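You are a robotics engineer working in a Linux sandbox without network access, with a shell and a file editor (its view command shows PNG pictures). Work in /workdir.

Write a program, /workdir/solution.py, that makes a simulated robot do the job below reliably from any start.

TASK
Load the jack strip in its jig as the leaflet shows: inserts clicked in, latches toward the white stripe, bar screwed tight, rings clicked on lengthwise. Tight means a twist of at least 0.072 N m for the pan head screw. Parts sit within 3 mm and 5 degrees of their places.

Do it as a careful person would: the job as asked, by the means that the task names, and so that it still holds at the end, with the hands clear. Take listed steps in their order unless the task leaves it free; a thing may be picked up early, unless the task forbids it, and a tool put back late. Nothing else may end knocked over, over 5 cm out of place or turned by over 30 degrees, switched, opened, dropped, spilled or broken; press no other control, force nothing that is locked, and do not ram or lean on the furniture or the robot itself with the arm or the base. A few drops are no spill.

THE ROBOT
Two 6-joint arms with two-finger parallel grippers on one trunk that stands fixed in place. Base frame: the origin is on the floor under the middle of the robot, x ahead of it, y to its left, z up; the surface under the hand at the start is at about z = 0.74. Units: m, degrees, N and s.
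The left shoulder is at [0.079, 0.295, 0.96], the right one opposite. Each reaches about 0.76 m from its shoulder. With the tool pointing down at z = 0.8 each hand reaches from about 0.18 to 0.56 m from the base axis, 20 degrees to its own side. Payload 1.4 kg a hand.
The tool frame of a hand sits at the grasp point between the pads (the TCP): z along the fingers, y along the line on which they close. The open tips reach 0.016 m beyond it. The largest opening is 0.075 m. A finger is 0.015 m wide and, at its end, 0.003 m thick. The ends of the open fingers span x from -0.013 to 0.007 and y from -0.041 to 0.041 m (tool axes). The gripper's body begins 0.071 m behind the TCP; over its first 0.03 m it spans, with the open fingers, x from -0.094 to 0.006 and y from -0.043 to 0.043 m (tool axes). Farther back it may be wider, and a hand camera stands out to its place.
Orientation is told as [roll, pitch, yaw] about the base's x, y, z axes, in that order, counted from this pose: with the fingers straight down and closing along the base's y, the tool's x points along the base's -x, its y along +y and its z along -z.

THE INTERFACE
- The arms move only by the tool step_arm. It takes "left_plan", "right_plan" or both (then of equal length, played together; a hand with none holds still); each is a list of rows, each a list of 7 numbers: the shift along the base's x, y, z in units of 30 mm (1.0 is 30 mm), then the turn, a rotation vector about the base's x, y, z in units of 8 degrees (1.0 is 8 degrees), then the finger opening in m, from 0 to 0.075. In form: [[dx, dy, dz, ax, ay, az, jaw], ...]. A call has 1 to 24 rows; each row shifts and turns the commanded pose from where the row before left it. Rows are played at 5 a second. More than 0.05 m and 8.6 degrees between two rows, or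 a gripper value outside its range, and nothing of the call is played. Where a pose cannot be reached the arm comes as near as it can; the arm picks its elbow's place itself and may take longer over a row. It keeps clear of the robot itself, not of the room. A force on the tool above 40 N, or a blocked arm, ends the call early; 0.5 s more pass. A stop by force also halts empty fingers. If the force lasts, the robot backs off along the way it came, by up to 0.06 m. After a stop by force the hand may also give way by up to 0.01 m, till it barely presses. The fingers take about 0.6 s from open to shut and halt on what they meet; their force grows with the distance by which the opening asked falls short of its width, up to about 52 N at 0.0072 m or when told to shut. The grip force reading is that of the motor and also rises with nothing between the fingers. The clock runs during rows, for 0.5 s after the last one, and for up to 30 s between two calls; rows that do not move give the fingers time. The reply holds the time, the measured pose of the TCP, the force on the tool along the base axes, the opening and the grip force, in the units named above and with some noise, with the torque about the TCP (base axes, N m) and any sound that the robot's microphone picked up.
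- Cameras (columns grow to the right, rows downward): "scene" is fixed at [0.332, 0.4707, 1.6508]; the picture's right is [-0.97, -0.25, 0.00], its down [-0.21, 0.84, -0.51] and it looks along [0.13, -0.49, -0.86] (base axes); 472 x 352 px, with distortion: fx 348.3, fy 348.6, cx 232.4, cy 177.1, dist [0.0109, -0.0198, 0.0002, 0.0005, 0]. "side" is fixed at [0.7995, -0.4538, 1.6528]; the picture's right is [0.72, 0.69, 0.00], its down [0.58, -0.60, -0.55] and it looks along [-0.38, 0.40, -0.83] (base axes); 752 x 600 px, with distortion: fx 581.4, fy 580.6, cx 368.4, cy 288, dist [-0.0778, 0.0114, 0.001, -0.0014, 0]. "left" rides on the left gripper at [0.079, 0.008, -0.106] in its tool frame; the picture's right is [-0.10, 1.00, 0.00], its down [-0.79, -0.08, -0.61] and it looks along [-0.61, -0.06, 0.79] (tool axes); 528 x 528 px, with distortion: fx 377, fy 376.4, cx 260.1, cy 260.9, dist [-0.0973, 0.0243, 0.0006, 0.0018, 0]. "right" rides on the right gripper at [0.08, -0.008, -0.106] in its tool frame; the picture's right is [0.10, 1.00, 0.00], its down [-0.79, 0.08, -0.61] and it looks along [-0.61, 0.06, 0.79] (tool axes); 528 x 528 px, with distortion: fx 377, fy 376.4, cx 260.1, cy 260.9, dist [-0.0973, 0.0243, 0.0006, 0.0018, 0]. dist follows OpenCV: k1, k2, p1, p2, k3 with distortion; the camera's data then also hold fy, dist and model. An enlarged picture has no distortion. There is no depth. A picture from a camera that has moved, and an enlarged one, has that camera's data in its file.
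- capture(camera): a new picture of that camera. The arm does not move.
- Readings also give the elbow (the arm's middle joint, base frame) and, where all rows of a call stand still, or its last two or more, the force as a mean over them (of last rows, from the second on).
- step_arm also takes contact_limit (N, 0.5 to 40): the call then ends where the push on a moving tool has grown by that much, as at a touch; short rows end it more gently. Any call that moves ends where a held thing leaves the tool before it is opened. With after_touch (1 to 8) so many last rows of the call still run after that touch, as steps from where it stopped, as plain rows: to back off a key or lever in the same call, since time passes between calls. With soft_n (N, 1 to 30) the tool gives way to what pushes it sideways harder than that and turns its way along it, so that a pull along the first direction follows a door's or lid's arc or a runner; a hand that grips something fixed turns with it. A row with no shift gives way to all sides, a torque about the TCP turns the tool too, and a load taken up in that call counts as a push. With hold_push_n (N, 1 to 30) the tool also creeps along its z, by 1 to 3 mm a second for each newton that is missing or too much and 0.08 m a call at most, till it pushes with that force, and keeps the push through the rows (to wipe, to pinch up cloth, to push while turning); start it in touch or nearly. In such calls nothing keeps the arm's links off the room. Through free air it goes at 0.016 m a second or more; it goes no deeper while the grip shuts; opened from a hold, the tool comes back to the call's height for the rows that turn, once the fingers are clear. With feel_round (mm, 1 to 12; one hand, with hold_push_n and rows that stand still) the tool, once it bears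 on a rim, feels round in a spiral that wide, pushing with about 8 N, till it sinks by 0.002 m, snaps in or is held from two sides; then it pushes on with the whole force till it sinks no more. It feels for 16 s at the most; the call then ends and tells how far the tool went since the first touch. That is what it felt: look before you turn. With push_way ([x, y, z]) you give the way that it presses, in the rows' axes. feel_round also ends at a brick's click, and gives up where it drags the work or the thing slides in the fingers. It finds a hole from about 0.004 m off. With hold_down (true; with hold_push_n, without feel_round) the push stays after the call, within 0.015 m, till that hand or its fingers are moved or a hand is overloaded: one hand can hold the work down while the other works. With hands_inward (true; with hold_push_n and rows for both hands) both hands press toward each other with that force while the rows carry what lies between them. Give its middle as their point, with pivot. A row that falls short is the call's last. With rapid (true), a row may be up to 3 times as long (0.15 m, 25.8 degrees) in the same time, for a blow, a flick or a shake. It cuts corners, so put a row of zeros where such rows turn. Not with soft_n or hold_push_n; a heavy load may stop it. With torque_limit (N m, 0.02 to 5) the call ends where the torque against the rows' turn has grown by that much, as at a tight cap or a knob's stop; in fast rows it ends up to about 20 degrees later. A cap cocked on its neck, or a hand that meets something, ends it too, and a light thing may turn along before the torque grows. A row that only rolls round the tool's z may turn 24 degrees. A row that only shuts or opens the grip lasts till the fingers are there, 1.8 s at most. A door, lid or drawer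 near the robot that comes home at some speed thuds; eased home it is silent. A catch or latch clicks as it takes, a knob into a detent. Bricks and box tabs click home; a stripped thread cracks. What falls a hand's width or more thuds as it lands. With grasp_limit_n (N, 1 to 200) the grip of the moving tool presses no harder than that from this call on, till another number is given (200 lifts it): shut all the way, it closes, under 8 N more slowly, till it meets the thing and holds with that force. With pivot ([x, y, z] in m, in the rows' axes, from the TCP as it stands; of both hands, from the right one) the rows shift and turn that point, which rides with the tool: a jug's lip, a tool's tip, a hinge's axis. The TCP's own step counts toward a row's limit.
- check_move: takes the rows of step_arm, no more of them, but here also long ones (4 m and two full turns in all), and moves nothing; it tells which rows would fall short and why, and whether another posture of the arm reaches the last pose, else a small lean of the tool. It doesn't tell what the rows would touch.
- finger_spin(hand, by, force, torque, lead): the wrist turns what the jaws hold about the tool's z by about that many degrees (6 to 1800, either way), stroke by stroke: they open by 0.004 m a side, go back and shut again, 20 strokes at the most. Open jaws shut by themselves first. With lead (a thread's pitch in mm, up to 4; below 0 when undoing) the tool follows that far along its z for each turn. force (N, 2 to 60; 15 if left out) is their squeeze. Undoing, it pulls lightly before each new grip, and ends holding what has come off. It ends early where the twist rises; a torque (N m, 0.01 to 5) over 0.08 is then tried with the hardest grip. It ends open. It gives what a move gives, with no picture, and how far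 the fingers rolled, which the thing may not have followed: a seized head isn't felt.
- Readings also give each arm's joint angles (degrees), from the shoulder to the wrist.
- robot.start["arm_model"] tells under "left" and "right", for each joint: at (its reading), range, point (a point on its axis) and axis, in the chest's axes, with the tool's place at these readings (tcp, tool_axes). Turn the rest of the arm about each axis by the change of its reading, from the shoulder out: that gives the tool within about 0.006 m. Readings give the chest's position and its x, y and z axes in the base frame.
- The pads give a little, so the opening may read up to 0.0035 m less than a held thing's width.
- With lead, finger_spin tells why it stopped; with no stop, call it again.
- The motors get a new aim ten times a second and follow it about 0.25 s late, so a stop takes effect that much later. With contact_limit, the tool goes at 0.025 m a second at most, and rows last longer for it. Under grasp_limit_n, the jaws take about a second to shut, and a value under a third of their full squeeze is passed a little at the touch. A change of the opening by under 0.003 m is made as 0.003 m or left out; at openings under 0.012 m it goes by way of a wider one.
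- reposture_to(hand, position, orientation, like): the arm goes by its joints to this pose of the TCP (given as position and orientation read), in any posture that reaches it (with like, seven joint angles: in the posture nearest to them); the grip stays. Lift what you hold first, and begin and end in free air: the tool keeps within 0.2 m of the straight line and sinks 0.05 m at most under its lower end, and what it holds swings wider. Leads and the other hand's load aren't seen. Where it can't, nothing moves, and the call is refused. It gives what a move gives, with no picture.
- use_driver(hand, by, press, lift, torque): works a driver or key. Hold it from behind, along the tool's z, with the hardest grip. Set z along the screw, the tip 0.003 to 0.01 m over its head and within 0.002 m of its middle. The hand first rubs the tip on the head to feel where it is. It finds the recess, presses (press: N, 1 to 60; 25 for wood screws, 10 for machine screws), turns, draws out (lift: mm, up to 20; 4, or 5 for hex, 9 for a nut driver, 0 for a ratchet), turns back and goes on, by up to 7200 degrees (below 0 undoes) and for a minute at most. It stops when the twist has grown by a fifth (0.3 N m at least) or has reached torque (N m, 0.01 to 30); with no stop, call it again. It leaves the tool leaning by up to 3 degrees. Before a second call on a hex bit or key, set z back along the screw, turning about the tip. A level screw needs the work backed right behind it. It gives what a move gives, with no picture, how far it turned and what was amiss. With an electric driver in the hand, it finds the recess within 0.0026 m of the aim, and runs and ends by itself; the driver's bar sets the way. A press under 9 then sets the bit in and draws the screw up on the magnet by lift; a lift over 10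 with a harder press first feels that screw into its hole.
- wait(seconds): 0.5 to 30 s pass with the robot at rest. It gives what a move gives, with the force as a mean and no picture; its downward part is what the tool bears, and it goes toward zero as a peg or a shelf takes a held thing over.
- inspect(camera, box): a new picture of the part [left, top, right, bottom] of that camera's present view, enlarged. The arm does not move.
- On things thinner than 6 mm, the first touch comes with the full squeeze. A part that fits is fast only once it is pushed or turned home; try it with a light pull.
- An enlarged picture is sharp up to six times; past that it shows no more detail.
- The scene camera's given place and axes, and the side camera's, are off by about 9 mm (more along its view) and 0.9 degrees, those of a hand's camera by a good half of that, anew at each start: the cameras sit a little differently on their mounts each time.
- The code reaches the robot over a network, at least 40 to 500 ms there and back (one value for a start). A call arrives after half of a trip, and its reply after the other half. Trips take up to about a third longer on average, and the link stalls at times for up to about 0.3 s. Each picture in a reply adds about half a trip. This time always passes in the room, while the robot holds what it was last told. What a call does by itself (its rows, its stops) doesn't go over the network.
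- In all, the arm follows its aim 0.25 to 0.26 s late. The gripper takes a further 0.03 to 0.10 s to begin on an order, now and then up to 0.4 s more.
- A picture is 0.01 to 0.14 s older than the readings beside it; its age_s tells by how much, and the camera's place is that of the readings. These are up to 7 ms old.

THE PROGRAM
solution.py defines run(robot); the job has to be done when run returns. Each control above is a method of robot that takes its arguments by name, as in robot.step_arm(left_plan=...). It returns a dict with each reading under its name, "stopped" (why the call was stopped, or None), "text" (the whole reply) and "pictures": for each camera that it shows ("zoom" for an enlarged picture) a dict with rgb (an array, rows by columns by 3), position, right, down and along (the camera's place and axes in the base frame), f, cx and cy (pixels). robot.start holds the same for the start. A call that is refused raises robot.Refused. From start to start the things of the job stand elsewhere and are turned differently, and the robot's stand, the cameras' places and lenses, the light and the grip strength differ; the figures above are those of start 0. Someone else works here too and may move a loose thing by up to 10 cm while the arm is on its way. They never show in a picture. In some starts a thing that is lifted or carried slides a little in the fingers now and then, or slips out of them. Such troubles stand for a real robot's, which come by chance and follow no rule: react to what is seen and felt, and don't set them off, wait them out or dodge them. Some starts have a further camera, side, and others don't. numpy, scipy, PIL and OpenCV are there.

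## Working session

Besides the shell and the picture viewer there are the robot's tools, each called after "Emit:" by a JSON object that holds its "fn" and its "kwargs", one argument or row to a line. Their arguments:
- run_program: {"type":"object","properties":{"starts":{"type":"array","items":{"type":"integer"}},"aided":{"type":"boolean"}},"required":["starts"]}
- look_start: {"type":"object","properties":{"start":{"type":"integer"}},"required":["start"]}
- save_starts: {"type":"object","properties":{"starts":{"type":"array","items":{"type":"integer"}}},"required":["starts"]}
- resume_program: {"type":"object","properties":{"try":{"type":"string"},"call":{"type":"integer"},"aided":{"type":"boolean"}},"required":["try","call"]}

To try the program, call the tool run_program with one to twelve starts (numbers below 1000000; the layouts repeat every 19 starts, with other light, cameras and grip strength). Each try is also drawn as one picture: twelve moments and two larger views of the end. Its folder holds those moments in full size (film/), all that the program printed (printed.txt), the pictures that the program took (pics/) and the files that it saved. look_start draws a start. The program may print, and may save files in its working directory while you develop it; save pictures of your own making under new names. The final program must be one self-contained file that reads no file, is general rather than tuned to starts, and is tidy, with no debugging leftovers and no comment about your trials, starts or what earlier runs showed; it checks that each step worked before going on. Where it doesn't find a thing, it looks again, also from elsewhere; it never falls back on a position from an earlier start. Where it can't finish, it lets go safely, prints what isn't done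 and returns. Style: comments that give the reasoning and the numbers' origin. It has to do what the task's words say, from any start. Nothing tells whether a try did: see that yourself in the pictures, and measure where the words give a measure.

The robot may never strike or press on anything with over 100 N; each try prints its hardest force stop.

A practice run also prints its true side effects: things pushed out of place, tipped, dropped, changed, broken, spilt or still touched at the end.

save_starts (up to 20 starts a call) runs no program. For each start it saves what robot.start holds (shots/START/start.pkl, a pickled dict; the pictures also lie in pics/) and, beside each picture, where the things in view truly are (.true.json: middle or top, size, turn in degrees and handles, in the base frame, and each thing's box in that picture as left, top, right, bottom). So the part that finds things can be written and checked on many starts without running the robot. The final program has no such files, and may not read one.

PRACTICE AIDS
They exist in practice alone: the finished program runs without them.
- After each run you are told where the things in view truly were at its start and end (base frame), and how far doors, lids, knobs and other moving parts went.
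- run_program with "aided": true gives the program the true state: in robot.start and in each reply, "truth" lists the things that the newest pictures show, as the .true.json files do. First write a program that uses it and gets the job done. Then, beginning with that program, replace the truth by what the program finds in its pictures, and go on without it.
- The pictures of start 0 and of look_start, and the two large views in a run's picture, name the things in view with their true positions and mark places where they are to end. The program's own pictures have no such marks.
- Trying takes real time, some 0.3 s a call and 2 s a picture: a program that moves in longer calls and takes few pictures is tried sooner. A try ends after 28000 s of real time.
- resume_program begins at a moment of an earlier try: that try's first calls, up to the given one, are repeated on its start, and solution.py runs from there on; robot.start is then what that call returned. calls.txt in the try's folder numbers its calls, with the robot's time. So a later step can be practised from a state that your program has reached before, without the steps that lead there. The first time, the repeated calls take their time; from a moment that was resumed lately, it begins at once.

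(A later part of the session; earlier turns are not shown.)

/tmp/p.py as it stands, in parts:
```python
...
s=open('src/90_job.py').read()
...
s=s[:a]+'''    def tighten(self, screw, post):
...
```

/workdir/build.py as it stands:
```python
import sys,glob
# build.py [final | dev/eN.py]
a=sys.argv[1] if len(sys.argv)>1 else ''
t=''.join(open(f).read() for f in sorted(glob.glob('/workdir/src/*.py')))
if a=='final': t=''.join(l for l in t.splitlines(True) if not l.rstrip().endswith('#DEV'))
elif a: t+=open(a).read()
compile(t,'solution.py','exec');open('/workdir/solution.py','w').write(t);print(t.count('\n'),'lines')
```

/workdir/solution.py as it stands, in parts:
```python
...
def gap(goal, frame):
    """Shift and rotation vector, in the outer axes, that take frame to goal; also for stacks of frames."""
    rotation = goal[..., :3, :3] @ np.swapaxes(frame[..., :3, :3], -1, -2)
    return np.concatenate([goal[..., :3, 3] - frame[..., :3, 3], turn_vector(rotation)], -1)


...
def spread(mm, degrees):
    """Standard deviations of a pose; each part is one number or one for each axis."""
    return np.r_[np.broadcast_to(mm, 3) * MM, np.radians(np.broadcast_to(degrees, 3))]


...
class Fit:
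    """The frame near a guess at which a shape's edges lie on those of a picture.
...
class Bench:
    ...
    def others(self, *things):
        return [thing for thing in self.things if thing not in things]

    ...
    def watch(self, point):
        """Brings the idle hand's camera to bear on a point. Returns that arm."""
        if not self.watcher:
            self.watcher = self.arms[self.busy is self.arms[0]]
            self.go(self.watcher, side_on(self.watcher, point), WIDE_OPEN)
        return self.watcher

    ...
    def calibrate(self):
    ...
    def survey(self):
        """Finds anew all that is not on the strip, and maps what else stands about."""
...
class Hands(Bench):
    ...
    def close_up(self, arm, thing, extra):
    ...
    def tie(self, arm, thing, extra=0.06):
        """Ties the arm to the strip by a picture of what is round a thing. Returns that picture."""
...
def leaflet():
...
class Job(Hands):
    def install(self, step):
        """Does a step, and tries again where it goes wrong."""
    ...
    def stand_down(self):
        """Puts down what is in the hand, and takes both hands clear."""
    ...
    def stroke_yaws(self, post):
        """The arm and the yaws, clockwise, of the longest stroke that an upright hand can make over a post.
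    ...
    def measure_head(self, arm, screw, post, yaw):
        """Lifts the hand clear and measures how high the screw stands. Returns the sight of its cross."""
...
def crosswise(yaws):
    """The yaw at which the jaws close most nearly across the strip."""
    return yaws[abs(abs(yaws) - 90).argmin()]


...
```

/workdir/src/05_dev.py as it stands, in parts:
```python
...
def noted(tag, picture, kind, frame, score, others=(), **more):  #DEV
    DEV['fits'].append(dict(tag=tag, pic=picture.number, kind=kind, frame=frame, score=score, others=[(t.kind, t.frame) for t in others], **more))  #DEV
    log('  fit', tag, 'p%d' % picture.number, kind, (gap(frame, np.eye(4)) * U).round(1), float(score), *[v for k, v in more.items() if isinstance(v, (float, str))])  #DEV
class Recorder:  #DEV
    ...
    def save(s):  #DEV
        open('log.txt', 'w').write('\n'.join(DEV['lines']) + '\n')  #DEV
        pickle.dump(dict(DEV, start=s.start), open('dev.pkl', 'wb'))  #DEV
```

Emit:
{"fn": "run_program", "kwargs": {
  "starts": [71,72,73,74,75,76,77,78,79,80,81,82]
}}

```text
start 71: the program ran to its end; ended at 2504 s after 1316 calls; force stops 0; side effects: none; picture: runs/030_start71/film.png
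truly, at the start (base frame, m): cable support bar middle [0.531, 0.206, 0.746], turned -9.0 degrees; blue data jack middle [0.388, 0.286, 0.755], turned -92.0 degrees; yellow phone jack middle [0.369, -0.104, 0.755], turned -84.0 degrees; white coax coupler middle [0.542, 0.35, 0.757], turned -69.0 degrees; blue data jack middle [0.363, -0.168, 0.755], turned 2.0 degrees; green fiber coupler middle [0.478, -0.384, 0.756], turned -104.0 degrees; red alarm jack middle [0.546, 0.264, 0.755], turned 76.0 degrees; blue data jack middle [0.441, 0.33, 0.755], turned -107.0 degrees; white coax coupler middle [0.428, -0.261, 0.757], turned -71.0 degrees; yellow phone jack middle [0.551, -0.337, 0.755], turned -13.0 degrees; green fiber coupler middle [0.524, -0.25, 0.756], turned -108.0 degrees; pan head screw middle [0.6, 0.36, 0.757], turned -90.0 degrees; orange cable ring middle [0.6, -0.245, 0.762], turned 0.0 degrees; pan head screw middle [0.6, 0.31, 0.757], turned -90.0 degrees; orange cable ring middle [0.6, -0.295, 0.762], turned 0.0 degrees; jack strip middle [0.505, 0.0, 0.784], turned -90.0 degrees
truly, at the end (base frame, m): cable support bar middle [0.505, 0.0, 0.809], turned -90.0 degrees; blue data jack middle [0.505, 0.029, 0.776], turned -90.0 degrees; yellow phone jack middle [0.505, 0.068, 0.776], turned -90.0 degrees; white coax coupler middle [0.505, 0.049, 0.778], turned -90.0 degrees; blue data jack middle [0.505, -0.029, 0.775], turned -90.0 degrees; green fiber coupler middle [0.505, -0.088, 0.777], turned -90.0 degrees; red alarm jack middle [0.505, -0.01, 0.776], turned -90.0 degrees; blue data jack middle [0.505, 0.088, 0.776], turned -90.0 degrees; white coax coupler middle [0.505, -0.049, 0.778], turned -90.0 degrees; yellow phone jack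 middle [0.505, -0.068, 0.777], turned -90.0 degrees; green fiber coupler middle [0.505, 0.01, 0.777], turned -90.0 degrees; pan head screw middle [0.505, 0.112, 0.804], turned -132.0 degrees; orange cable ring middle [0.505, 0.05, 0.825], turned 90.0 degrees; pan head screw middle [0.505, -0.112, 0.804], turned -170.0 degrees; orange cable ring middle [0.505, -0.05, 0.825], turned 90.0 degrees; cross screwdriver middle [0.601, -0.443, 0.755], turned 9.0 degrees
the green insert in port 10: it is no longer where it was seen
All done.

start 72: the program ran to its end; ended at 3118 s after 1614 calls; force stops 1, the hardest at 42 N; side effects: none; picture: runs/030_start72/film.png
truly, at the start (base frame, m): cable support bar middle [0.571, 0.192, 0.746], turned -18.0 degrees; blue data jack middle [0.363, 0.266, 0.755], turned -94.0 degrees; yellow phone jack middle [0.465, -0.193, 0.755], turned -67.0 degrees; white coax coupler middle [0.519, 0.377, 0.757], turned -88.0 degrees; blue data jack middle [0.387, -0.155, 0.755], turned 33.0 degrees; green fiber coupler middle [0.356, -0.276, 0.756], turned -100.0 degrees; red alarm jack middle [0.467, 0.27, 0.755], turned 54.0 degrees; blue data jack middle [0.502, 0.336, 0.755], turned -123.0 degrees; white coax coupler middle [0.549, -0.198, 0.757], turned -90.0 degrees; yellow phone jack middle [0.434, -0.367, 0.755], turned -28.0 degrees; green fiber coupler middle [0.539, -0.299, 0.756], turned -124.0 degrees; pan head screw middle [0.6, 0.36, 0.757], turned -90.0 degrees; orange cable ring middle [0.6, -0.245, 0.762], turned 0.0 degrees; pan head screw middle [0.6, 0.31, 0.757], turned -90.0 degrees; orange cable ring middle [0.6, -0.295, 0.762], turned 0.0 degrees; cross screwdriver middle [0.667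, -0.422, 0.755], turned -22.0 degrees
truly, at the end (base frame, m): cable support bar middle [0.505, 0.0, 0.809], turned -90.0 degrees; blue data jack middle [0.505, 0.029, 0.776], turned -90.0 degrees; yellow phone jack middle [0.505, 0.068, 0.776], turned -91.0 degrees; white coax coupler middle [0.505, 0.049, 0.778], turned -90.0 degrees; blue data jack middle [0.505, -0.029, 0.775], turned -90.0 degrees; green fiber coupler middle [0.505, 0.01, 0.777], turned -90.0 degrees; red alarm jack middle [0.505, -0.009, 0.776], turned -90.0 degrees; blue data jack middle [0.505, 0.088, 0.776], turned -90.0 degrees; white coax coupler middle [0.505, -0.049, 0.778], turned -90.0 degrees; yellow phone jack middle [0.505, -0.068, 0.776], turned -90.0 degrees; green fiber coupler middle [0.505, -0.088, 0.777], turned -90.0 degrees; pan head screw middle [0.505, 0.112, 0.804], turned -157.0 degrees; orange cable ring middle [0.505, 0.05, 0.825], turned 90.0 degrees; pan head screw middle [0.505, -0.112, 0.804], turned 136.0 degrees; orange cable ring middle [0.505, -0.05, 0.825], turned 90.0 degrees
the white insert in port 8: it landed on something
the white insert in port 8: it is no longer where it was seen
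the left screw: it missed its hole
All done.

start 73: the program ran to its end; ended at 3478 s after 1621 calls; force stops 0; side effects: none; picture: runs/030_start73/film.png
truly, at the start (base frame, m): cable support bar middle [0.562, 0.195, 0.746], turned 1.0 degrees; blue data jack middle [0.384, 0.261, 0.755], turned -79.0 degrees; yellow phone jack middle [0.349, -0.141, 0.755], turned -65.0 degrees; white coax coupler middle [0.434, 0.284, 0.757], turned -123.0 degrees; blue data jack middle [0.555, -0.173, 0.755], turned 23.0 degrees; green fiber coupler middle [0.411, -0.238, 0.756], turned -114.0 degrees; red alarm jack middle [0.485, 0.284, 0.755], turned 98.0 degrees; blue data jack middle [0.535, 0.284, 0.755], turned -109.0 degrees; white coax coupler middle [0.611, -0.154, 0.757], turned -61.0 degrees; yellow phone jack middle [0.455, -0.225, 0.755], turned 34.0 degrees; green fiber coupler middle [0.433, -0.317, 0.756], turned -76.0 degrees; pan head screw middle [0.6, 0.36, 0.757], turned -90.0 degrees; orange cable ring middle [0.6, -0.245, 0.762], turned 0.0 degrees; pan head screw middle [0.6, 0.31, 0.757], turned -90.0 degrees; orange cable ring middle [0.6, -0.295, 0.762], turned 0.0 degrees; cross screwdriver middle [0.518, -0.417, 0.755], turned -4.0 degrees
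truly, at the end (base frame, m): cable support bar middle [0.505, 0.0, 0.809], turned -90.0 degrees; blue data jack middle [0.505, 0.029, 0.776], turned -90.0 degrees; yellow phone jack middle [0.505, 0.068, 0.776], turned -90.0 degrees; white coax coupler middle [0.505, 0.049, 0.778], turned -90.0 degrees; blue data jack middle [0.505, -0.029, 0.776], turned -90.0 degrees; green fiber coupler middle [0.505, 0.01, 0.777], turned -91.0 degrees; red alarm jack middle [0.505, -0.01, 0.776], turned -90.0 degrees; blue data jack middle [0.505, 0.088, 0.776], turned -90.0 degrees; white coax coupler middle [0.505, -0.049, 0.778], turned -90.0 degrees; yellow phone jack middle [0.505, -0.068, 0.776], turned -90.0 degrees; green fiber coupler middle [0.505, -0.088, 0.777], turned -90.0 degrees; pan head screw middle [0.505, 0.112, 0.804], turned 94.0 degrees; orange cable ring middle [0.505, 0.05, 0.825], turned 90.0 degrees; pan head screw middle [0.505, -0.112, 0.804], turned -177.0 degrees; orange cable ring middle [0.505, -0.05, 0.825], turned 90.0 degrees; cross screwdriver middle [0.518, -0.417, 0.755], turned -4.0 degrees
All done.

start 74: the program ran to its end; ended at 2704 s after 1391 calls; force stops 0; side effects: none; picture: runs/030_start74/film.png
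truly, at the start (base frame, m): cable support bar middle [0.591, 0.211, 0.746], turned 0.0 degrees; blue data jack middle [0.372, 0.293, 0.755], turned -97.0 degrees; yellow phone jack middle [0.355, -0.106, 0.755], turned -99.0 degrees; white coax coupler middle [0.436, 0.244, 0.757], turned -80.0 degrees; blue data jack middle [0.454, -0.179, 0.755], turned -22.0 degrees; green fiber coupler middle [0.355, -0.321, 0.756], turned -129.0 degrees; red alarm jack middle [0.436, 0.288, 0.755], turned 72.0 degrees; blue data jack middle [0.5, 0.361, 0.755], turned -98.0 degrees; white coax coupler middle [0.415, -0.267, 0.757], turned -69.0 degrees; yellow phone jack middle [0.462, -0.302, 0.755], turned 3.0 degrees; green fiber coupler middle [0.55, -0.284, 0.756], turned -95.0 degrees; pan head screw middle [0.6, 0.36, 0.757], turned -90.0 degrees; orange cable ring middle [0.6, -0.245, 0.762], turned 0.0 degrees; pan head screw middle [0.6, 0.31, 0.757], turned -90.0 degrees; orange cable ring middle [0.6, -0.295, 0.762], turned 0.0 degrees; jack strip middle [0.505, 0.0, 0.784], turned -90.0 degrees
truly, at the end (base frame, m): cable support bar middle [0.505, 0.0, 0.809], turned -90.0 degrees; blue data jack middle [0.505, 0.03, 0.776], turned -92.0 degrees; yellow phone jack middle [0.505, 0.069, 0.776], turned -90.0 degrees; white coax coupler middle [0.505, 0.049, 0.778], turned -90.0 degrees; blue data jack middle [0.505, -0.029, 0.776], turned -90.0 degrees; green fiber coupler middle [0.505, -0.087, 0.777], turned -90.0 degrees; red alarm jack middle [0.505, -0.009, 0.776], turned -89.0 degrees; blue data jack middle [0.505, 0.088, 0.776], turned -90.0 degrees; white coax coupler middle [0.505, -0.048, 0.778], turned -90.0 degrees; yellow phone jack middle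 [0.505, -0.068, 0.776], turned -90.0 degrees; green fiber coupler middle [0.505, 0.01, 0.777], turned -90.0 degrees; pan head screw middle [0.505, 0.112, 0.804], turned -142.0 degrees; orange cable ring middle [0.505, 0.05, 0.825], turned 90.0 degrees; pan head screw middle [0.505, -0.112, 0.804], turned 141.0 degrees; orange cable ring middle [0.505, -0.05, 0.825], turned 90.0 degrees; cross screwdriver middle [0.511, -0.423, 0.755], turned -16.0 degrees
All done.

start 75: the program ran to its end; ended at 3429 s after 1647 calls; force stops 1, the hardest at 40 N; side effects: none; picture: runs/030_start75/film.png
truly, at the start (base frame, m): cable support bar middle [0.489, 0.23, 0.746], turned -6.0 degrees; blue data jack middle [0.429, 0.294, 0.755], turned -100.0 degrees; yellow phone jack middle [0.534, -0.227, 0.755], turned -104.0 degrees; white coax coupler middle [0.541, 0.352, 0.757], turned -83.0 degrees; blue data jack middle [0.354, -0.261, 0.755], turned 11.0 degrees; green fiber coupler middle [0.398, -0.317, 0.756], turned -112.0 degrees; red alarm jack middle [0.482, 0.279, 0.755], turned 94.0 degrees; blue data jack middle [0.548, 0.28, 0.755], turned -111.0 degrees; white coax coupler middle [0.583, -0.132, 0.757], turned -105.0 degrees; yellow phone jack middle [0.49, -0.316, 0.755], turned -12.0 degrees; green fiber coupler middle [0.549, -0.302, 0.756], turned -91.0 degrees; pan head screw middle [0.6, 0.36, 0.757], turned -90.0 degrees; orange cable ring middle [0.6, -0.245, 0.762], turned 0.0 degrees; pan head screw middle [0.6, 0.31, 0.757], turned -90.0 degrees; orange cable ring middle [0.6, -0.295, 0.762], turned 0.0 degrees; cross screwdriver middle [0.603, -0.429, 0.755], turned -3.0 degrees
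truly, at the end (base frame, m): cable support bar middle [0.506, 0.0, 0.81], turned -90.0 degrees; yellow phone jack middle [0.505, 0.069, 0.776], turned -90.0 degrees; white coax coupler middle [0.506, 0.049, 0.778], turned -88.0 degrees; blue data jack middle [0.505, -0.029, 0.776], turned -90.0 degrees; green fiber coupler middle [0.505, -0.087, 0.777], turned -90.0 degrees; red alarm jack middle [0.505, -0.009, 0.776], turned -88.0 degrees; blue data jack middle [0.506, 0.029, 0.776], turned -89.0 degrees; white coax coupler middle [0.505, -0.048, 0.778], turned -90.0 degrees; yellow phone jack middle [0.505, -0.068, 0.776], turned -90.0 degrees; green fiber coupler middle [0.505, 0.01, 0.777], turned -90.0 degrees; pan head screw middle [0.505, -0.112, 0.804], turned 84.0 degrees; orange cable ring middle [0.506, 0.05, 0.825], turned 90.0 degrees; pan head screw middle [0.506, 0.112, 0.804], turned -158.0 degrees; orange cable ring middle [0.506, -0.05, 0.825], turned 90.0 degrees; cross screwdriver middle [0.603, -0.429, 0.755], turned -3.0 degrees
the white insert in port 3: it is not where it was let go
the white insert in port 3: it is no longer where it was seen
the left screw: it has to be taken in another grip
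All done.

start 76: the program ran to its end; ended at 2814 s after 1315 calls; force stops 0; side effects: none; picture: runs/030_start76/film.png
truly, at the start (base frame, m): cable support bar middle [0.46, 0.203, 0.746], turned 1.0 degrees; blue data jack middle [0.405, 0.258, 0.755], turned -94.0 degrees; yellow phone jack middle [0.41, -0.199, 0.755], turned -84.0 degrees; white coax coupler middle [0.541, 0.343, 0.757], turned -69.0 degrees; blue data jack middle [0.368, -0.307, 0.755], turned 1.0 degrees; green fiber coupler middle [0.481, -0.373, 0.756], turned -111.0 degrees; red alarm jack middle [0.443, 0.278, 0.755], turned 86.0 degrees; blue data jack middle [0.375, 0.334, 0.755], turned -137.0 degrees; white coax coupler middle [0.664, -0.112, 0.757], turned -57.0 degrees; yellow phone jack middle [0.436, -0.318, 0.755], turned 7.0 degrees; green fiber coupler middle [0.555, -0.288, 0.756], turned -84.0 degrees; pan head screw middle [0.6, 0.36, 0.757], turned -90.0 degrees; orange cable ring middle [0.6, -0.245, 0.762], turned 0.0 degrees; pan head screw middle [0.6, 0.31, 0.757], turned -90.0 degrees; orange cable ring middle [0.6, -0.295, 0.762], turned 0.0 degrees; jack strip middle [0.505, 0.0, 0.784], turned -90.0 degrees
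truly, at the end (base frame, m): cable support bar middle [0.504, -0.001, 0.81], turned -90.0 degrees; blue data jack middle [0.505, 0.029, 0.776], turned -90.0 degrees; yellow phone jack middle [0.505, 0.067, 0.776], turned -90.0 degrees; white coax coupler middle [0.505, 0.048, 0.778], turned -90.0 degrees; blue data jack middle [0.505, -0.03, 0.776], turned -90.0 degrees; green fiber coupler middle [0.505, -0.088, 0.777], turned -90.0 degrees; red alarm jack middle [0.505, -0.01, 0.777], turned -89.0 degrees; blue data jack middle [0.505, 0.087, 0.776], turned -90.0 degrees; white coax coupler middle [0.505, -0.049, 0.778], turned -90.0 degrees; yellow phone jack middle [0.505, -0.069, 0.776], turned -90.0 degrees; green fiber coupler middle [0.505, 0.009, 0.777], turned -90.0 degrees; pan head screw middle [0.502, 0.11, 0.809], turned 159.0 degrees; orange cable ring middle [0.6, -0.245, 0.762], turned 0.0 degrees; pan head screw middle [0.357, 0.0, 0.743], turned 132.0 degrees; orange cable ring middle [0.6, -0.295, 0.762], turned 0.0 degrees
the blue insert in port 1: it is no longer where it was seen
the left screw: it toppled
the left screw: the grip missed it
the left screw: it fell out of its hole
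the left screw: it landed on something
the left screw: it is no longer where it was seen
the left screw: it toppled
the left screw: it fell out of its hole
the left screw: it missed its hole
the left screw: it missed its hole
the left screw: it missed its hole
gave up on the left screw
Not done: the left screw, the right screw, the left ring, the right ring, the last check that the strip lies in its jig

start 77: the program ran to its end; ended at 2779 s after 1623 calls; force stops 0; side effects: none; picture: runs/030_start77/film.png
truly, at the start (base frame, m): cable support bar middle [0.518, 0.201, 0.746], turned 3.0 degrees; blue data jack middle [0.475, 0.277, 0.755], turned -111.0 degrees; yellow phone jack middle [0.374, -0.161, 0.755], turned -98.0 degrees; white coax coupler middle [0.403, 0.245, 0.757], turned -115.0 degrees; blue data jack middle [0.411, -0.19, 0.755], turned 4.0 degrees; green fiber coupler middle [0.415, -0.238, 0.756], turned -100.0 degrees; red alarm jack middle [0.516, 0.27, 0.755], turned 59.0 degrees; blue data jack middle [0.517, 0.343, 0.755], turned -114.0 degrees; white coax coupler middle [0.419, -0.14, 0.757], turned -69.0 degrees; yellow phone jack middle [0.511, -0.232, 0.755], turned 4.0 degrees; green fiber coupler middle [0.627, -0.174, 0.756], turned -97.0 degrees; pan head screw middle [0.6, 0.36, 0.757], turned -90.0 degrees; orange cable ring middle [0.6, -0.245, 0.762], turned 0.0 degrees; orange cable ring middle [0.6, -0.295, 0.762], turned 0.0 degrees; cross screwdriver middle [0.527, -0.436, 0.755], turned 23.0 degrees
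truly, at the end (base frame, m): cable support bar middle [0.505, 0.0, 0.809], turned -90.0 degrees; blue data jack middle [0.505, 0.029, 0.776], turned -89.0 degrees; yellow phone jack middle [0.505, 0.068, 0.776], turned -90.0 degrees; white coax coupler middle [0.505, 0.049, 0.778], turned -90.0 degrees; blue data jack middle [0.505, -0.029, 0.776], turned -90.0 degrees; green fiber coupler middle [0.505, -0.088, 0.777], turned -90.0 degrees; red alarm jack middle [0.505, -0.01, 0.775], turned -90.0 degrees; blue data jack middle [0.505, 0.088, 0.776], turned -90.0 degrees; white coax coupler middle [0.505, -0.049, 0.778], turned -90.0 degrees; yellow phone jack middle [0.505, -0.068, 0.776], turned -90.0 degrees; green fiber coupler middle [0.505, 0.01, 0.777], turned -90.0 degrees; pan head screw middle [0.505, 0.112, 0.804], turned 175.0 degrees; orange cable ring middle [0.505, 0.05, 0.825], turned 89.0 degrees; pan head screw middle [0.505, -0.112, 0.804], turned 169.0 degrees; orange cable ring middle [0.505, -0.05, 0.825], turned 90.0 degrees; cross screwdriver middle [0.527, -0.436, 0.755], turned 23.0 degrees
All done.

start 78: the program ran to its end; ended at 2767 s after 1521 calls; force stops 0; side effects: none; picture: runs/030_start78/film.png
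truly, at the start (base frame, m): cable support bar middle [0.519, 0.194, 0.746], turned 16.0 degrees; blue data jack middle [0.452, 0.285, 0.755], turned -56.0 degrees; yellow phone jack middle [0.437, -0.252, 0.755], turned -42.0 degrees; white coax coupler middle [0.536, 0.346, 0.757], turned -77.0 degrees; blue data jack middle [0.495, -0.26, 0.755], turned 11.0 degrees; green fiber coupler middle [0.341, -0.252, 0.756], turned -112.0 degrees; red alarm jack middle [0.507, 0.266, 0.755], turned 71.0 degrees; blue data jack middle [0.49, 0.345, 0.755], turned -136.0 degrees; white coax coupler middle [0.609, -0.145, 0.757], turned -90.0 degrees; yellow phone jack middle [0.466, -0.348, 0.755], turned -8.0 degrees; green fiber coupler middle [0.548, -0.2, 0.756], turned -106.0 degrees; pan head screw middle [0.6, 0.36, 0.757], turned -90.0 degrees; orange cable ring middle [0.6, -0.245, 0.762], turned 0.0 degrees; pan head screw middle [0.6, 0.31, 0.757], turned -90.0 degrees; orange cable ring middle [0.6, -0.295, 0.762], turned 0.0 degrees; cross screwdriver middle [0.584, -0.434, 0.755], turned -21.0 degrees
truly, at the end (base frame, m): cable support bar middle [0.505, 0.0, 0.809], turned -90.0 degrees; blue data jack middle [0.505, 0.029, 0.776], turned -88.0 degrees; yellow phone jack middle [0.505, 0.068, 0.776], turned -90.0 degrees; white coax coupler middle [0.505, 0.049, 0.778], turned -90.0 degrees; blue data jack middle [0.505, -0.029, 0.776], turned -90.0 degrees; green fiber coupler middle [0.505, -0.088, 0.777], turned -90.0 degrees; red alarm jack middle [0.505, -0.01, 0.776], turned -89.0 degrees; blue data jack middle [0.505, 0.088, 0.776], turned -89.0 degrees; white coax coupler middle [0.505, -0.049, 0.778], turned -90.0 degrees; yellow phone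 jack middle [0.505, -0.068, 0.776], turned -90.0 degrees; green fiber coupler middle [0.505, 0.01, 0.777], turned -90.0 degrees; pan head screw middle [0.505, 0.112, 0.804], turned -88.0 degrees; orange cable ring middle [0.505, 0.05, 0.825], turned 90.0 degrees; pan head screw middle [0.505, -0.112, 0.804], turned -124.0 degrees; orange cable ring middle [0.505, -0.05, 0.825], turned 90.0 degrees; cross screwdriver middle [0.584, -0.434, 0.755], turned -21.0 degrees
the white insert in port 3: it missed its hole
All done.

start 79: the program ran to its end; ended at 2849 s after 1458 calls; force stops 0; side effects: none; picture: runs/030_start79/film.png
truly, at the start (base frame, m): cable support bar middle [0.508, 0.218, 0.746], turned 3.0 degrees; blue data jack middle [0.439, 0.285, 0.755], turned -79.0 degrees; yellow phone jack middle [0.558, -0.176, 0.755], turned -104.0 degrees; white coax coupler middle [0.526, 0.316, 0.757], turned -123.0 degrees; blue data jack middle [0.379, -0.221, 0.755], turned 11.0 degrees; green fiber coupler middle [0.466, -0.348, 0.756], turned -121.0 degrees; red alarm jack middle [0.523, 0.263, 0.755], turned 84.0 degrees; blue data jack middle [0.342, 0.293, 0.755], turned -118.0 degrees; white coax coupler middle [0.645, -0.209, 0.757], turned -77.0 degrees; yellow phone jack middle [0.422, -0.323, 0.755], turned -31.0 degrees; green fiber coupler middle [0.398, -0.275, 0.756], turned -74.0 degrees; pan head screw middle [0.6, 0.36, 0.757], turned -90.0 degrees; orange cable ring middle [0.6, -0.245, 0.762], turned 0.0 degrees; pan head screw middle [0.6, 0.31, 0.757], turned -90.0 degrees; orange cable ring middle [0.6, -0.295, 0.762], turned 0.0 degrees; cross screwdriver middle [0.471, -0.41, 0.755], turned 6.0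 degrees
truly, at the end (base frame, m): cable support bar middle [0.506, 0.0, 0.809], turned -90.0 degrees; blue data jack middle [0.505, 0.029, 0.776], turned -90.0 degrees; yellow phone jack middle [0.505, 0.068, 0.776], turned -90.0 degrees; white coax coupler middle [0.505, 0.049, 0.778], turned -90.0 degrees; blue data jack middle [0.505, -0.029, 0.776], turned -90.0 degrees; green fiber coupler middle [0.505, -0.088, 0.777], turned -90.0 degrees; red alarm jack middle [0.505, -0.01, 0.775], turned -91.0 degrees; blue data jack middle [0.505, 0.088, 0.776], turned -89.0 degrees; white coax coupler middle [0.505, -0.049, 0.778], turned -90.0 degrees; yellow phone jack middle [0.505, -0.068, 0.776], turned -91.0 degrees; green fiber coupler middle [0.505, 0.01, 0.777], turned -90.0 degrees; pan head screw middle [0.505, 0.112, 0.804], turned -107.0 degrees; orange cable ring middle [0.506, 0.05, 0.825], turned 90.0 degrees; pan head screw middle [0.505, -0.112, 0.804], turned -160.0 degrees; orange cable ring middle [0.506, -0.05, 0.825], turned 90.0 degrees; cross screwdriver middle [0.471, -0.41, 0.755], turned 6.0 degrees
the blue insert in port 1: it missed its hole
All done.

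start 80: the program ran to its end; ended at 3144 s after 1556 calls; force stops 0; side effects: none; picture: runs/030_start80/film.png
truly, at the start (base frame, m): cable support bar middle [0.532, 0.198, 0.746], turned -19.0 degrees; blue data jack middle [0.355, 0.176, 0.755], turned -103.0 degrees; yellow phone jack middle [0.403, -0.26, 0.755], turned -73.0 degrees; white coax coupler middle [0.544, 0.359, 0.757], turned -76.0 degrees; blue data jack middle [0.491, -0.306, 0.755], turned 6.0 degrees; green fiber coupler middle [0.409, -0.313, 0.756], turned -119.0 degrees; red alarm jack middle [0.48, 0.284, 0.755], turned 72.0 degrees; blue data jack middle [0.427, 0.321, 0.755], turned -111.0 degrees; white coax coupler middle [0.628, -0.153, 0.757], turned -80.0 degrees; yellow phone jack middle [0.543, -0.342, 0.755], turned -12.0 degrees; green fiber coupler middle [0.552, -0.301, 0.756], turned -61.0 degrees; pan head screw middle [0.6, 0.36, 0.757], turned -90.0 degrees; orange cable ring middle [0.6, -0.245, 0.762], turned 0.0 degrees; pan head screw middle [0.6, 0.31, 0.757], turned -90.0 degrees; orange cable ring middle [0.6, -0.295, 0.762], turned 0.0 degrees; jack strip middle [0.505, 0.0, 0.784], turned -90.0 degrees
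truly, at the end (base frame, m): cable support bar middle [0.505, 0.0, 0.809], turned -90.0 degrees; blue data jack middle [0.505, 0.029, 0.776], turned -90.0 degrees; yellow phone jack middle [0.505, 0.068, 0.776], turned -90.0 degrees; white coax coupler middle [0.505, 0.049, 0.778], turned -90.0 degrees; blue data jack middle [0.505, -0.029, 0.776], turned -89.0 degrees; green fiber coupler middle [0.505, -0.088, 0.777], turned -90.0 degrees; red alarm jack middle [0.505, -0.01, 0.776], turned -89.0 degrees; blue data jack middle [0.505, 0.088, 0.776], turned -91.0 degrees; white coax coupler middle [0.505, -0.049, 0.778], turned -90.0 degrees; yellow phone jack middle [0.505, -0.068, 0.776], turned -90.0 degrees; green fiber coupler middle [0.505, 0.01, 0.777], turned -90.0 degrees; pan head screw middle [0.505, 0.112, 0.804], turned -53.0 degrees; orange cable ring middle [0.505, 0.05, 0.825], turned 90.0 degrees; pan head screw middle [0.505, -0.112, 0.804], turned 171.0 degrees; orange cable ring middle [0.505, -0.05, 0.825], turned 90.0 degrees; cross screwdriver middle [0.557, -0.428, 0.755], turned -12.0 degrees
the bar: no hand can get a grip on it
All done.

start 81: the program ran to its end; ended at 2861 s after 1510 calls; force stops 0; side effects: none; picture: runs/030_start81/film.png
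truly, at the start (base frame, m): cable support bar middle [0.525, 0.188, 0.746], turned -14.0 degrees; blue data jack middle [0.35, 0.286, 0.755], turned -58.0 degrees; yellow phone jack middle [0.432, -0.268, 0.755], turned -81.0 degrees; white coax coupler middle [0.413, 0.362, 0.757], turned -84.0 degrees; blue data jack middle [0.486, -0.22, 0.755], turned -2.0 degrees; green fiber coupler middle [0.421, -0.369, 0.756], turned -69.0 degrees; red alarm jack middle [0.47, 0.257, 0.755], turned 89.0 degrees; blue data jack middle [0.447, 0.314, 0.755], turned -128.0 degrees; white coax coupler middle [0.641, -0.145, 0.757], turned -105.0 degrees; yellow phone jack middle [0.471, -0.324, 0.755], turned 5.0 degrees; green fiber coupler middle [0.541, -0.304, 0.756], turned -78.0 degrees; orange cable ring middle [0.6, -0.245, 0.762], turned 0.0 degrees; pan head screw middle [0.6, 0.31, 0.757], turned -90.0 degrees; orange cable ring middle [0.6, -0.295, 0.762], turned 0.0 degrees; cross screwdriver middle [0.513, -0.453, 0.755], turned -5.0 degrees; jack strip middle [0.505, 0.0, 0.784], turned -90.0 degrees
truly, at the end (base frame, m): cable support bar middle [0.506, -0.001, 0.81], turned -90.0 degrees; blue data jack middle [0.505, 0.029, 0.776], turned -90.0 degrees; yellow phone jack middle [0.506, 0.068, 0.776], turned -90.0 degrees; white coax coupler middle [0.505, 0.048, 0.778], turned -90.0 degrees; blue data jack middle [0.505, -0.03, 0.776], turned -90.0 degrees; green fiber coupler middle [0.505, -0.088, 0.777], turned -90.0 degrees; red alarm jack middle [0.505, -0.01, 0.776], turned -89.0 degrees; blue data jack middle [0.505, 0.087, 0.776], turned -90.0 degrees; white coax coupler middle [0.505, -0.049, 0.778], turned -90.0 degrees; yellow phone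 jack middle [0.505, -0.069, 0.776], turned -90.0 degrees; green fiber coupler middle [0.505, 0.009, 0.777], turned -90.0 degrees; orange cable ring middle [0.506, 0.049, 0.825], turned 90.0 degrees; pan head screw middle [0.505, -0.112, 0.804], turned -165.0 degrees; orange cable ring middle [0.506, -0.051, 0.825], turned 90.0 degrees; cross screwdriver middle [0.513, -0.453, 0.755], turned -5.0 degrees
the white insert in port 3: no hand can get a grip on it
the white insert in port 3: no hand can get a grip on it
All done.

start 82: the program ran to its end; ended at 2640 s after 1538 calls; force stops 0; side effects: none; picture: runs/030_start82/film.png
truly, at the start (base frame, m): cable support bar middle [0.559, 0.192, 0.746], turned -20.0 degrees; blue data jack middle [0.55, 0.316, 0.755], turned -82.0 degrees; yellow phone jack middle [0.584, -0.161, 0.755], turned -83.0 degrees; white coax coupler middle [0.399, 0.301, 0.757], turned -111.0 degrees; blue data jack middle [0.395, -0.273, 0.755], turned 11.0 degrees; green fiber coupler middle [0.425, -0.336, 0.756], turned -117.0 degrees; red alarm jack middle [0.45, 0.278, 0.755], turned 63.0 degrees; blue data jack middle [0.501, 0.316, 0.755], turned -121.0 degrees; white coax coupler middle [0.663, -0.201, 0.757], turned -53.0 degrees; yellow phone jack middle [0.482, -0.323, 0.755], turned -1.0 degrees; green fiber coupler middle [0.519, -0.217, 0.756], turned -127.0 degrees; pan head screw middle [0.6, 0.36, 0.757], turned -90.0 degrees; orange cable ring middle [0.6, -0.245, 0.762], turned 0.0 degrees; pan head screw middle [0.6, 0.31, 0.757], turned -90.0 degrees; orange cable ring middle [0.6, -0.295, 0.762], turned 0.0 degrees; cross screwdriver middle [0.489, -0.413, 0.755], turned -15.0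 degrees
truly, at the end (base frame, m): cable support bar middle [0.505, 0.0, 0.809], turned -90.0 degrees; blue data jack middle [0.505, 0.088, 0.776], turned -91.0 degrees; yellow phone jack middle [0.505, 0.069, 0.776], turned -90.0 degrees; white coax coupler middle [0.505, 0.049, 0.778], turned -90.0 degrees; blue data jack middle [0.505, -0.029, 0.776], turned -90.0 degrees; green fiber coupler middle [0.505, -0.087, 0.777], turned -90.0 degrees; red alarm jack middle [0.505, -0.009, 0.776], turned -89.0 degrees; blue data jack middle [0.505, 0.03, 0.776], turned -91.0 degrees; white coax coupler middle [0.505, -0.048, 0.778], turned -90.0 degrees; yellow phone jack middle [0.505, -0.068, 0.776], turned -91.0 degrees; green fiber coupler middle [0.505, 0.01, 0.777], turned -90.0 degrees; pan head screw middle [0.505, 0.112, 0.804], turned -147.0 degrees; orange cable ring middle [0.505, 0.05, 0.825], turned 90.0 degrees; pan head screw middle [0.505, -0.112, 0.804], turned -11.0 degrees; orange cable ring middle [0.505, -0.05, 0.825], turned 89.0 degrees; cross screwdriver middle [0.489, -0.413, 0.755], turned -15.0 degrees
All done.
```

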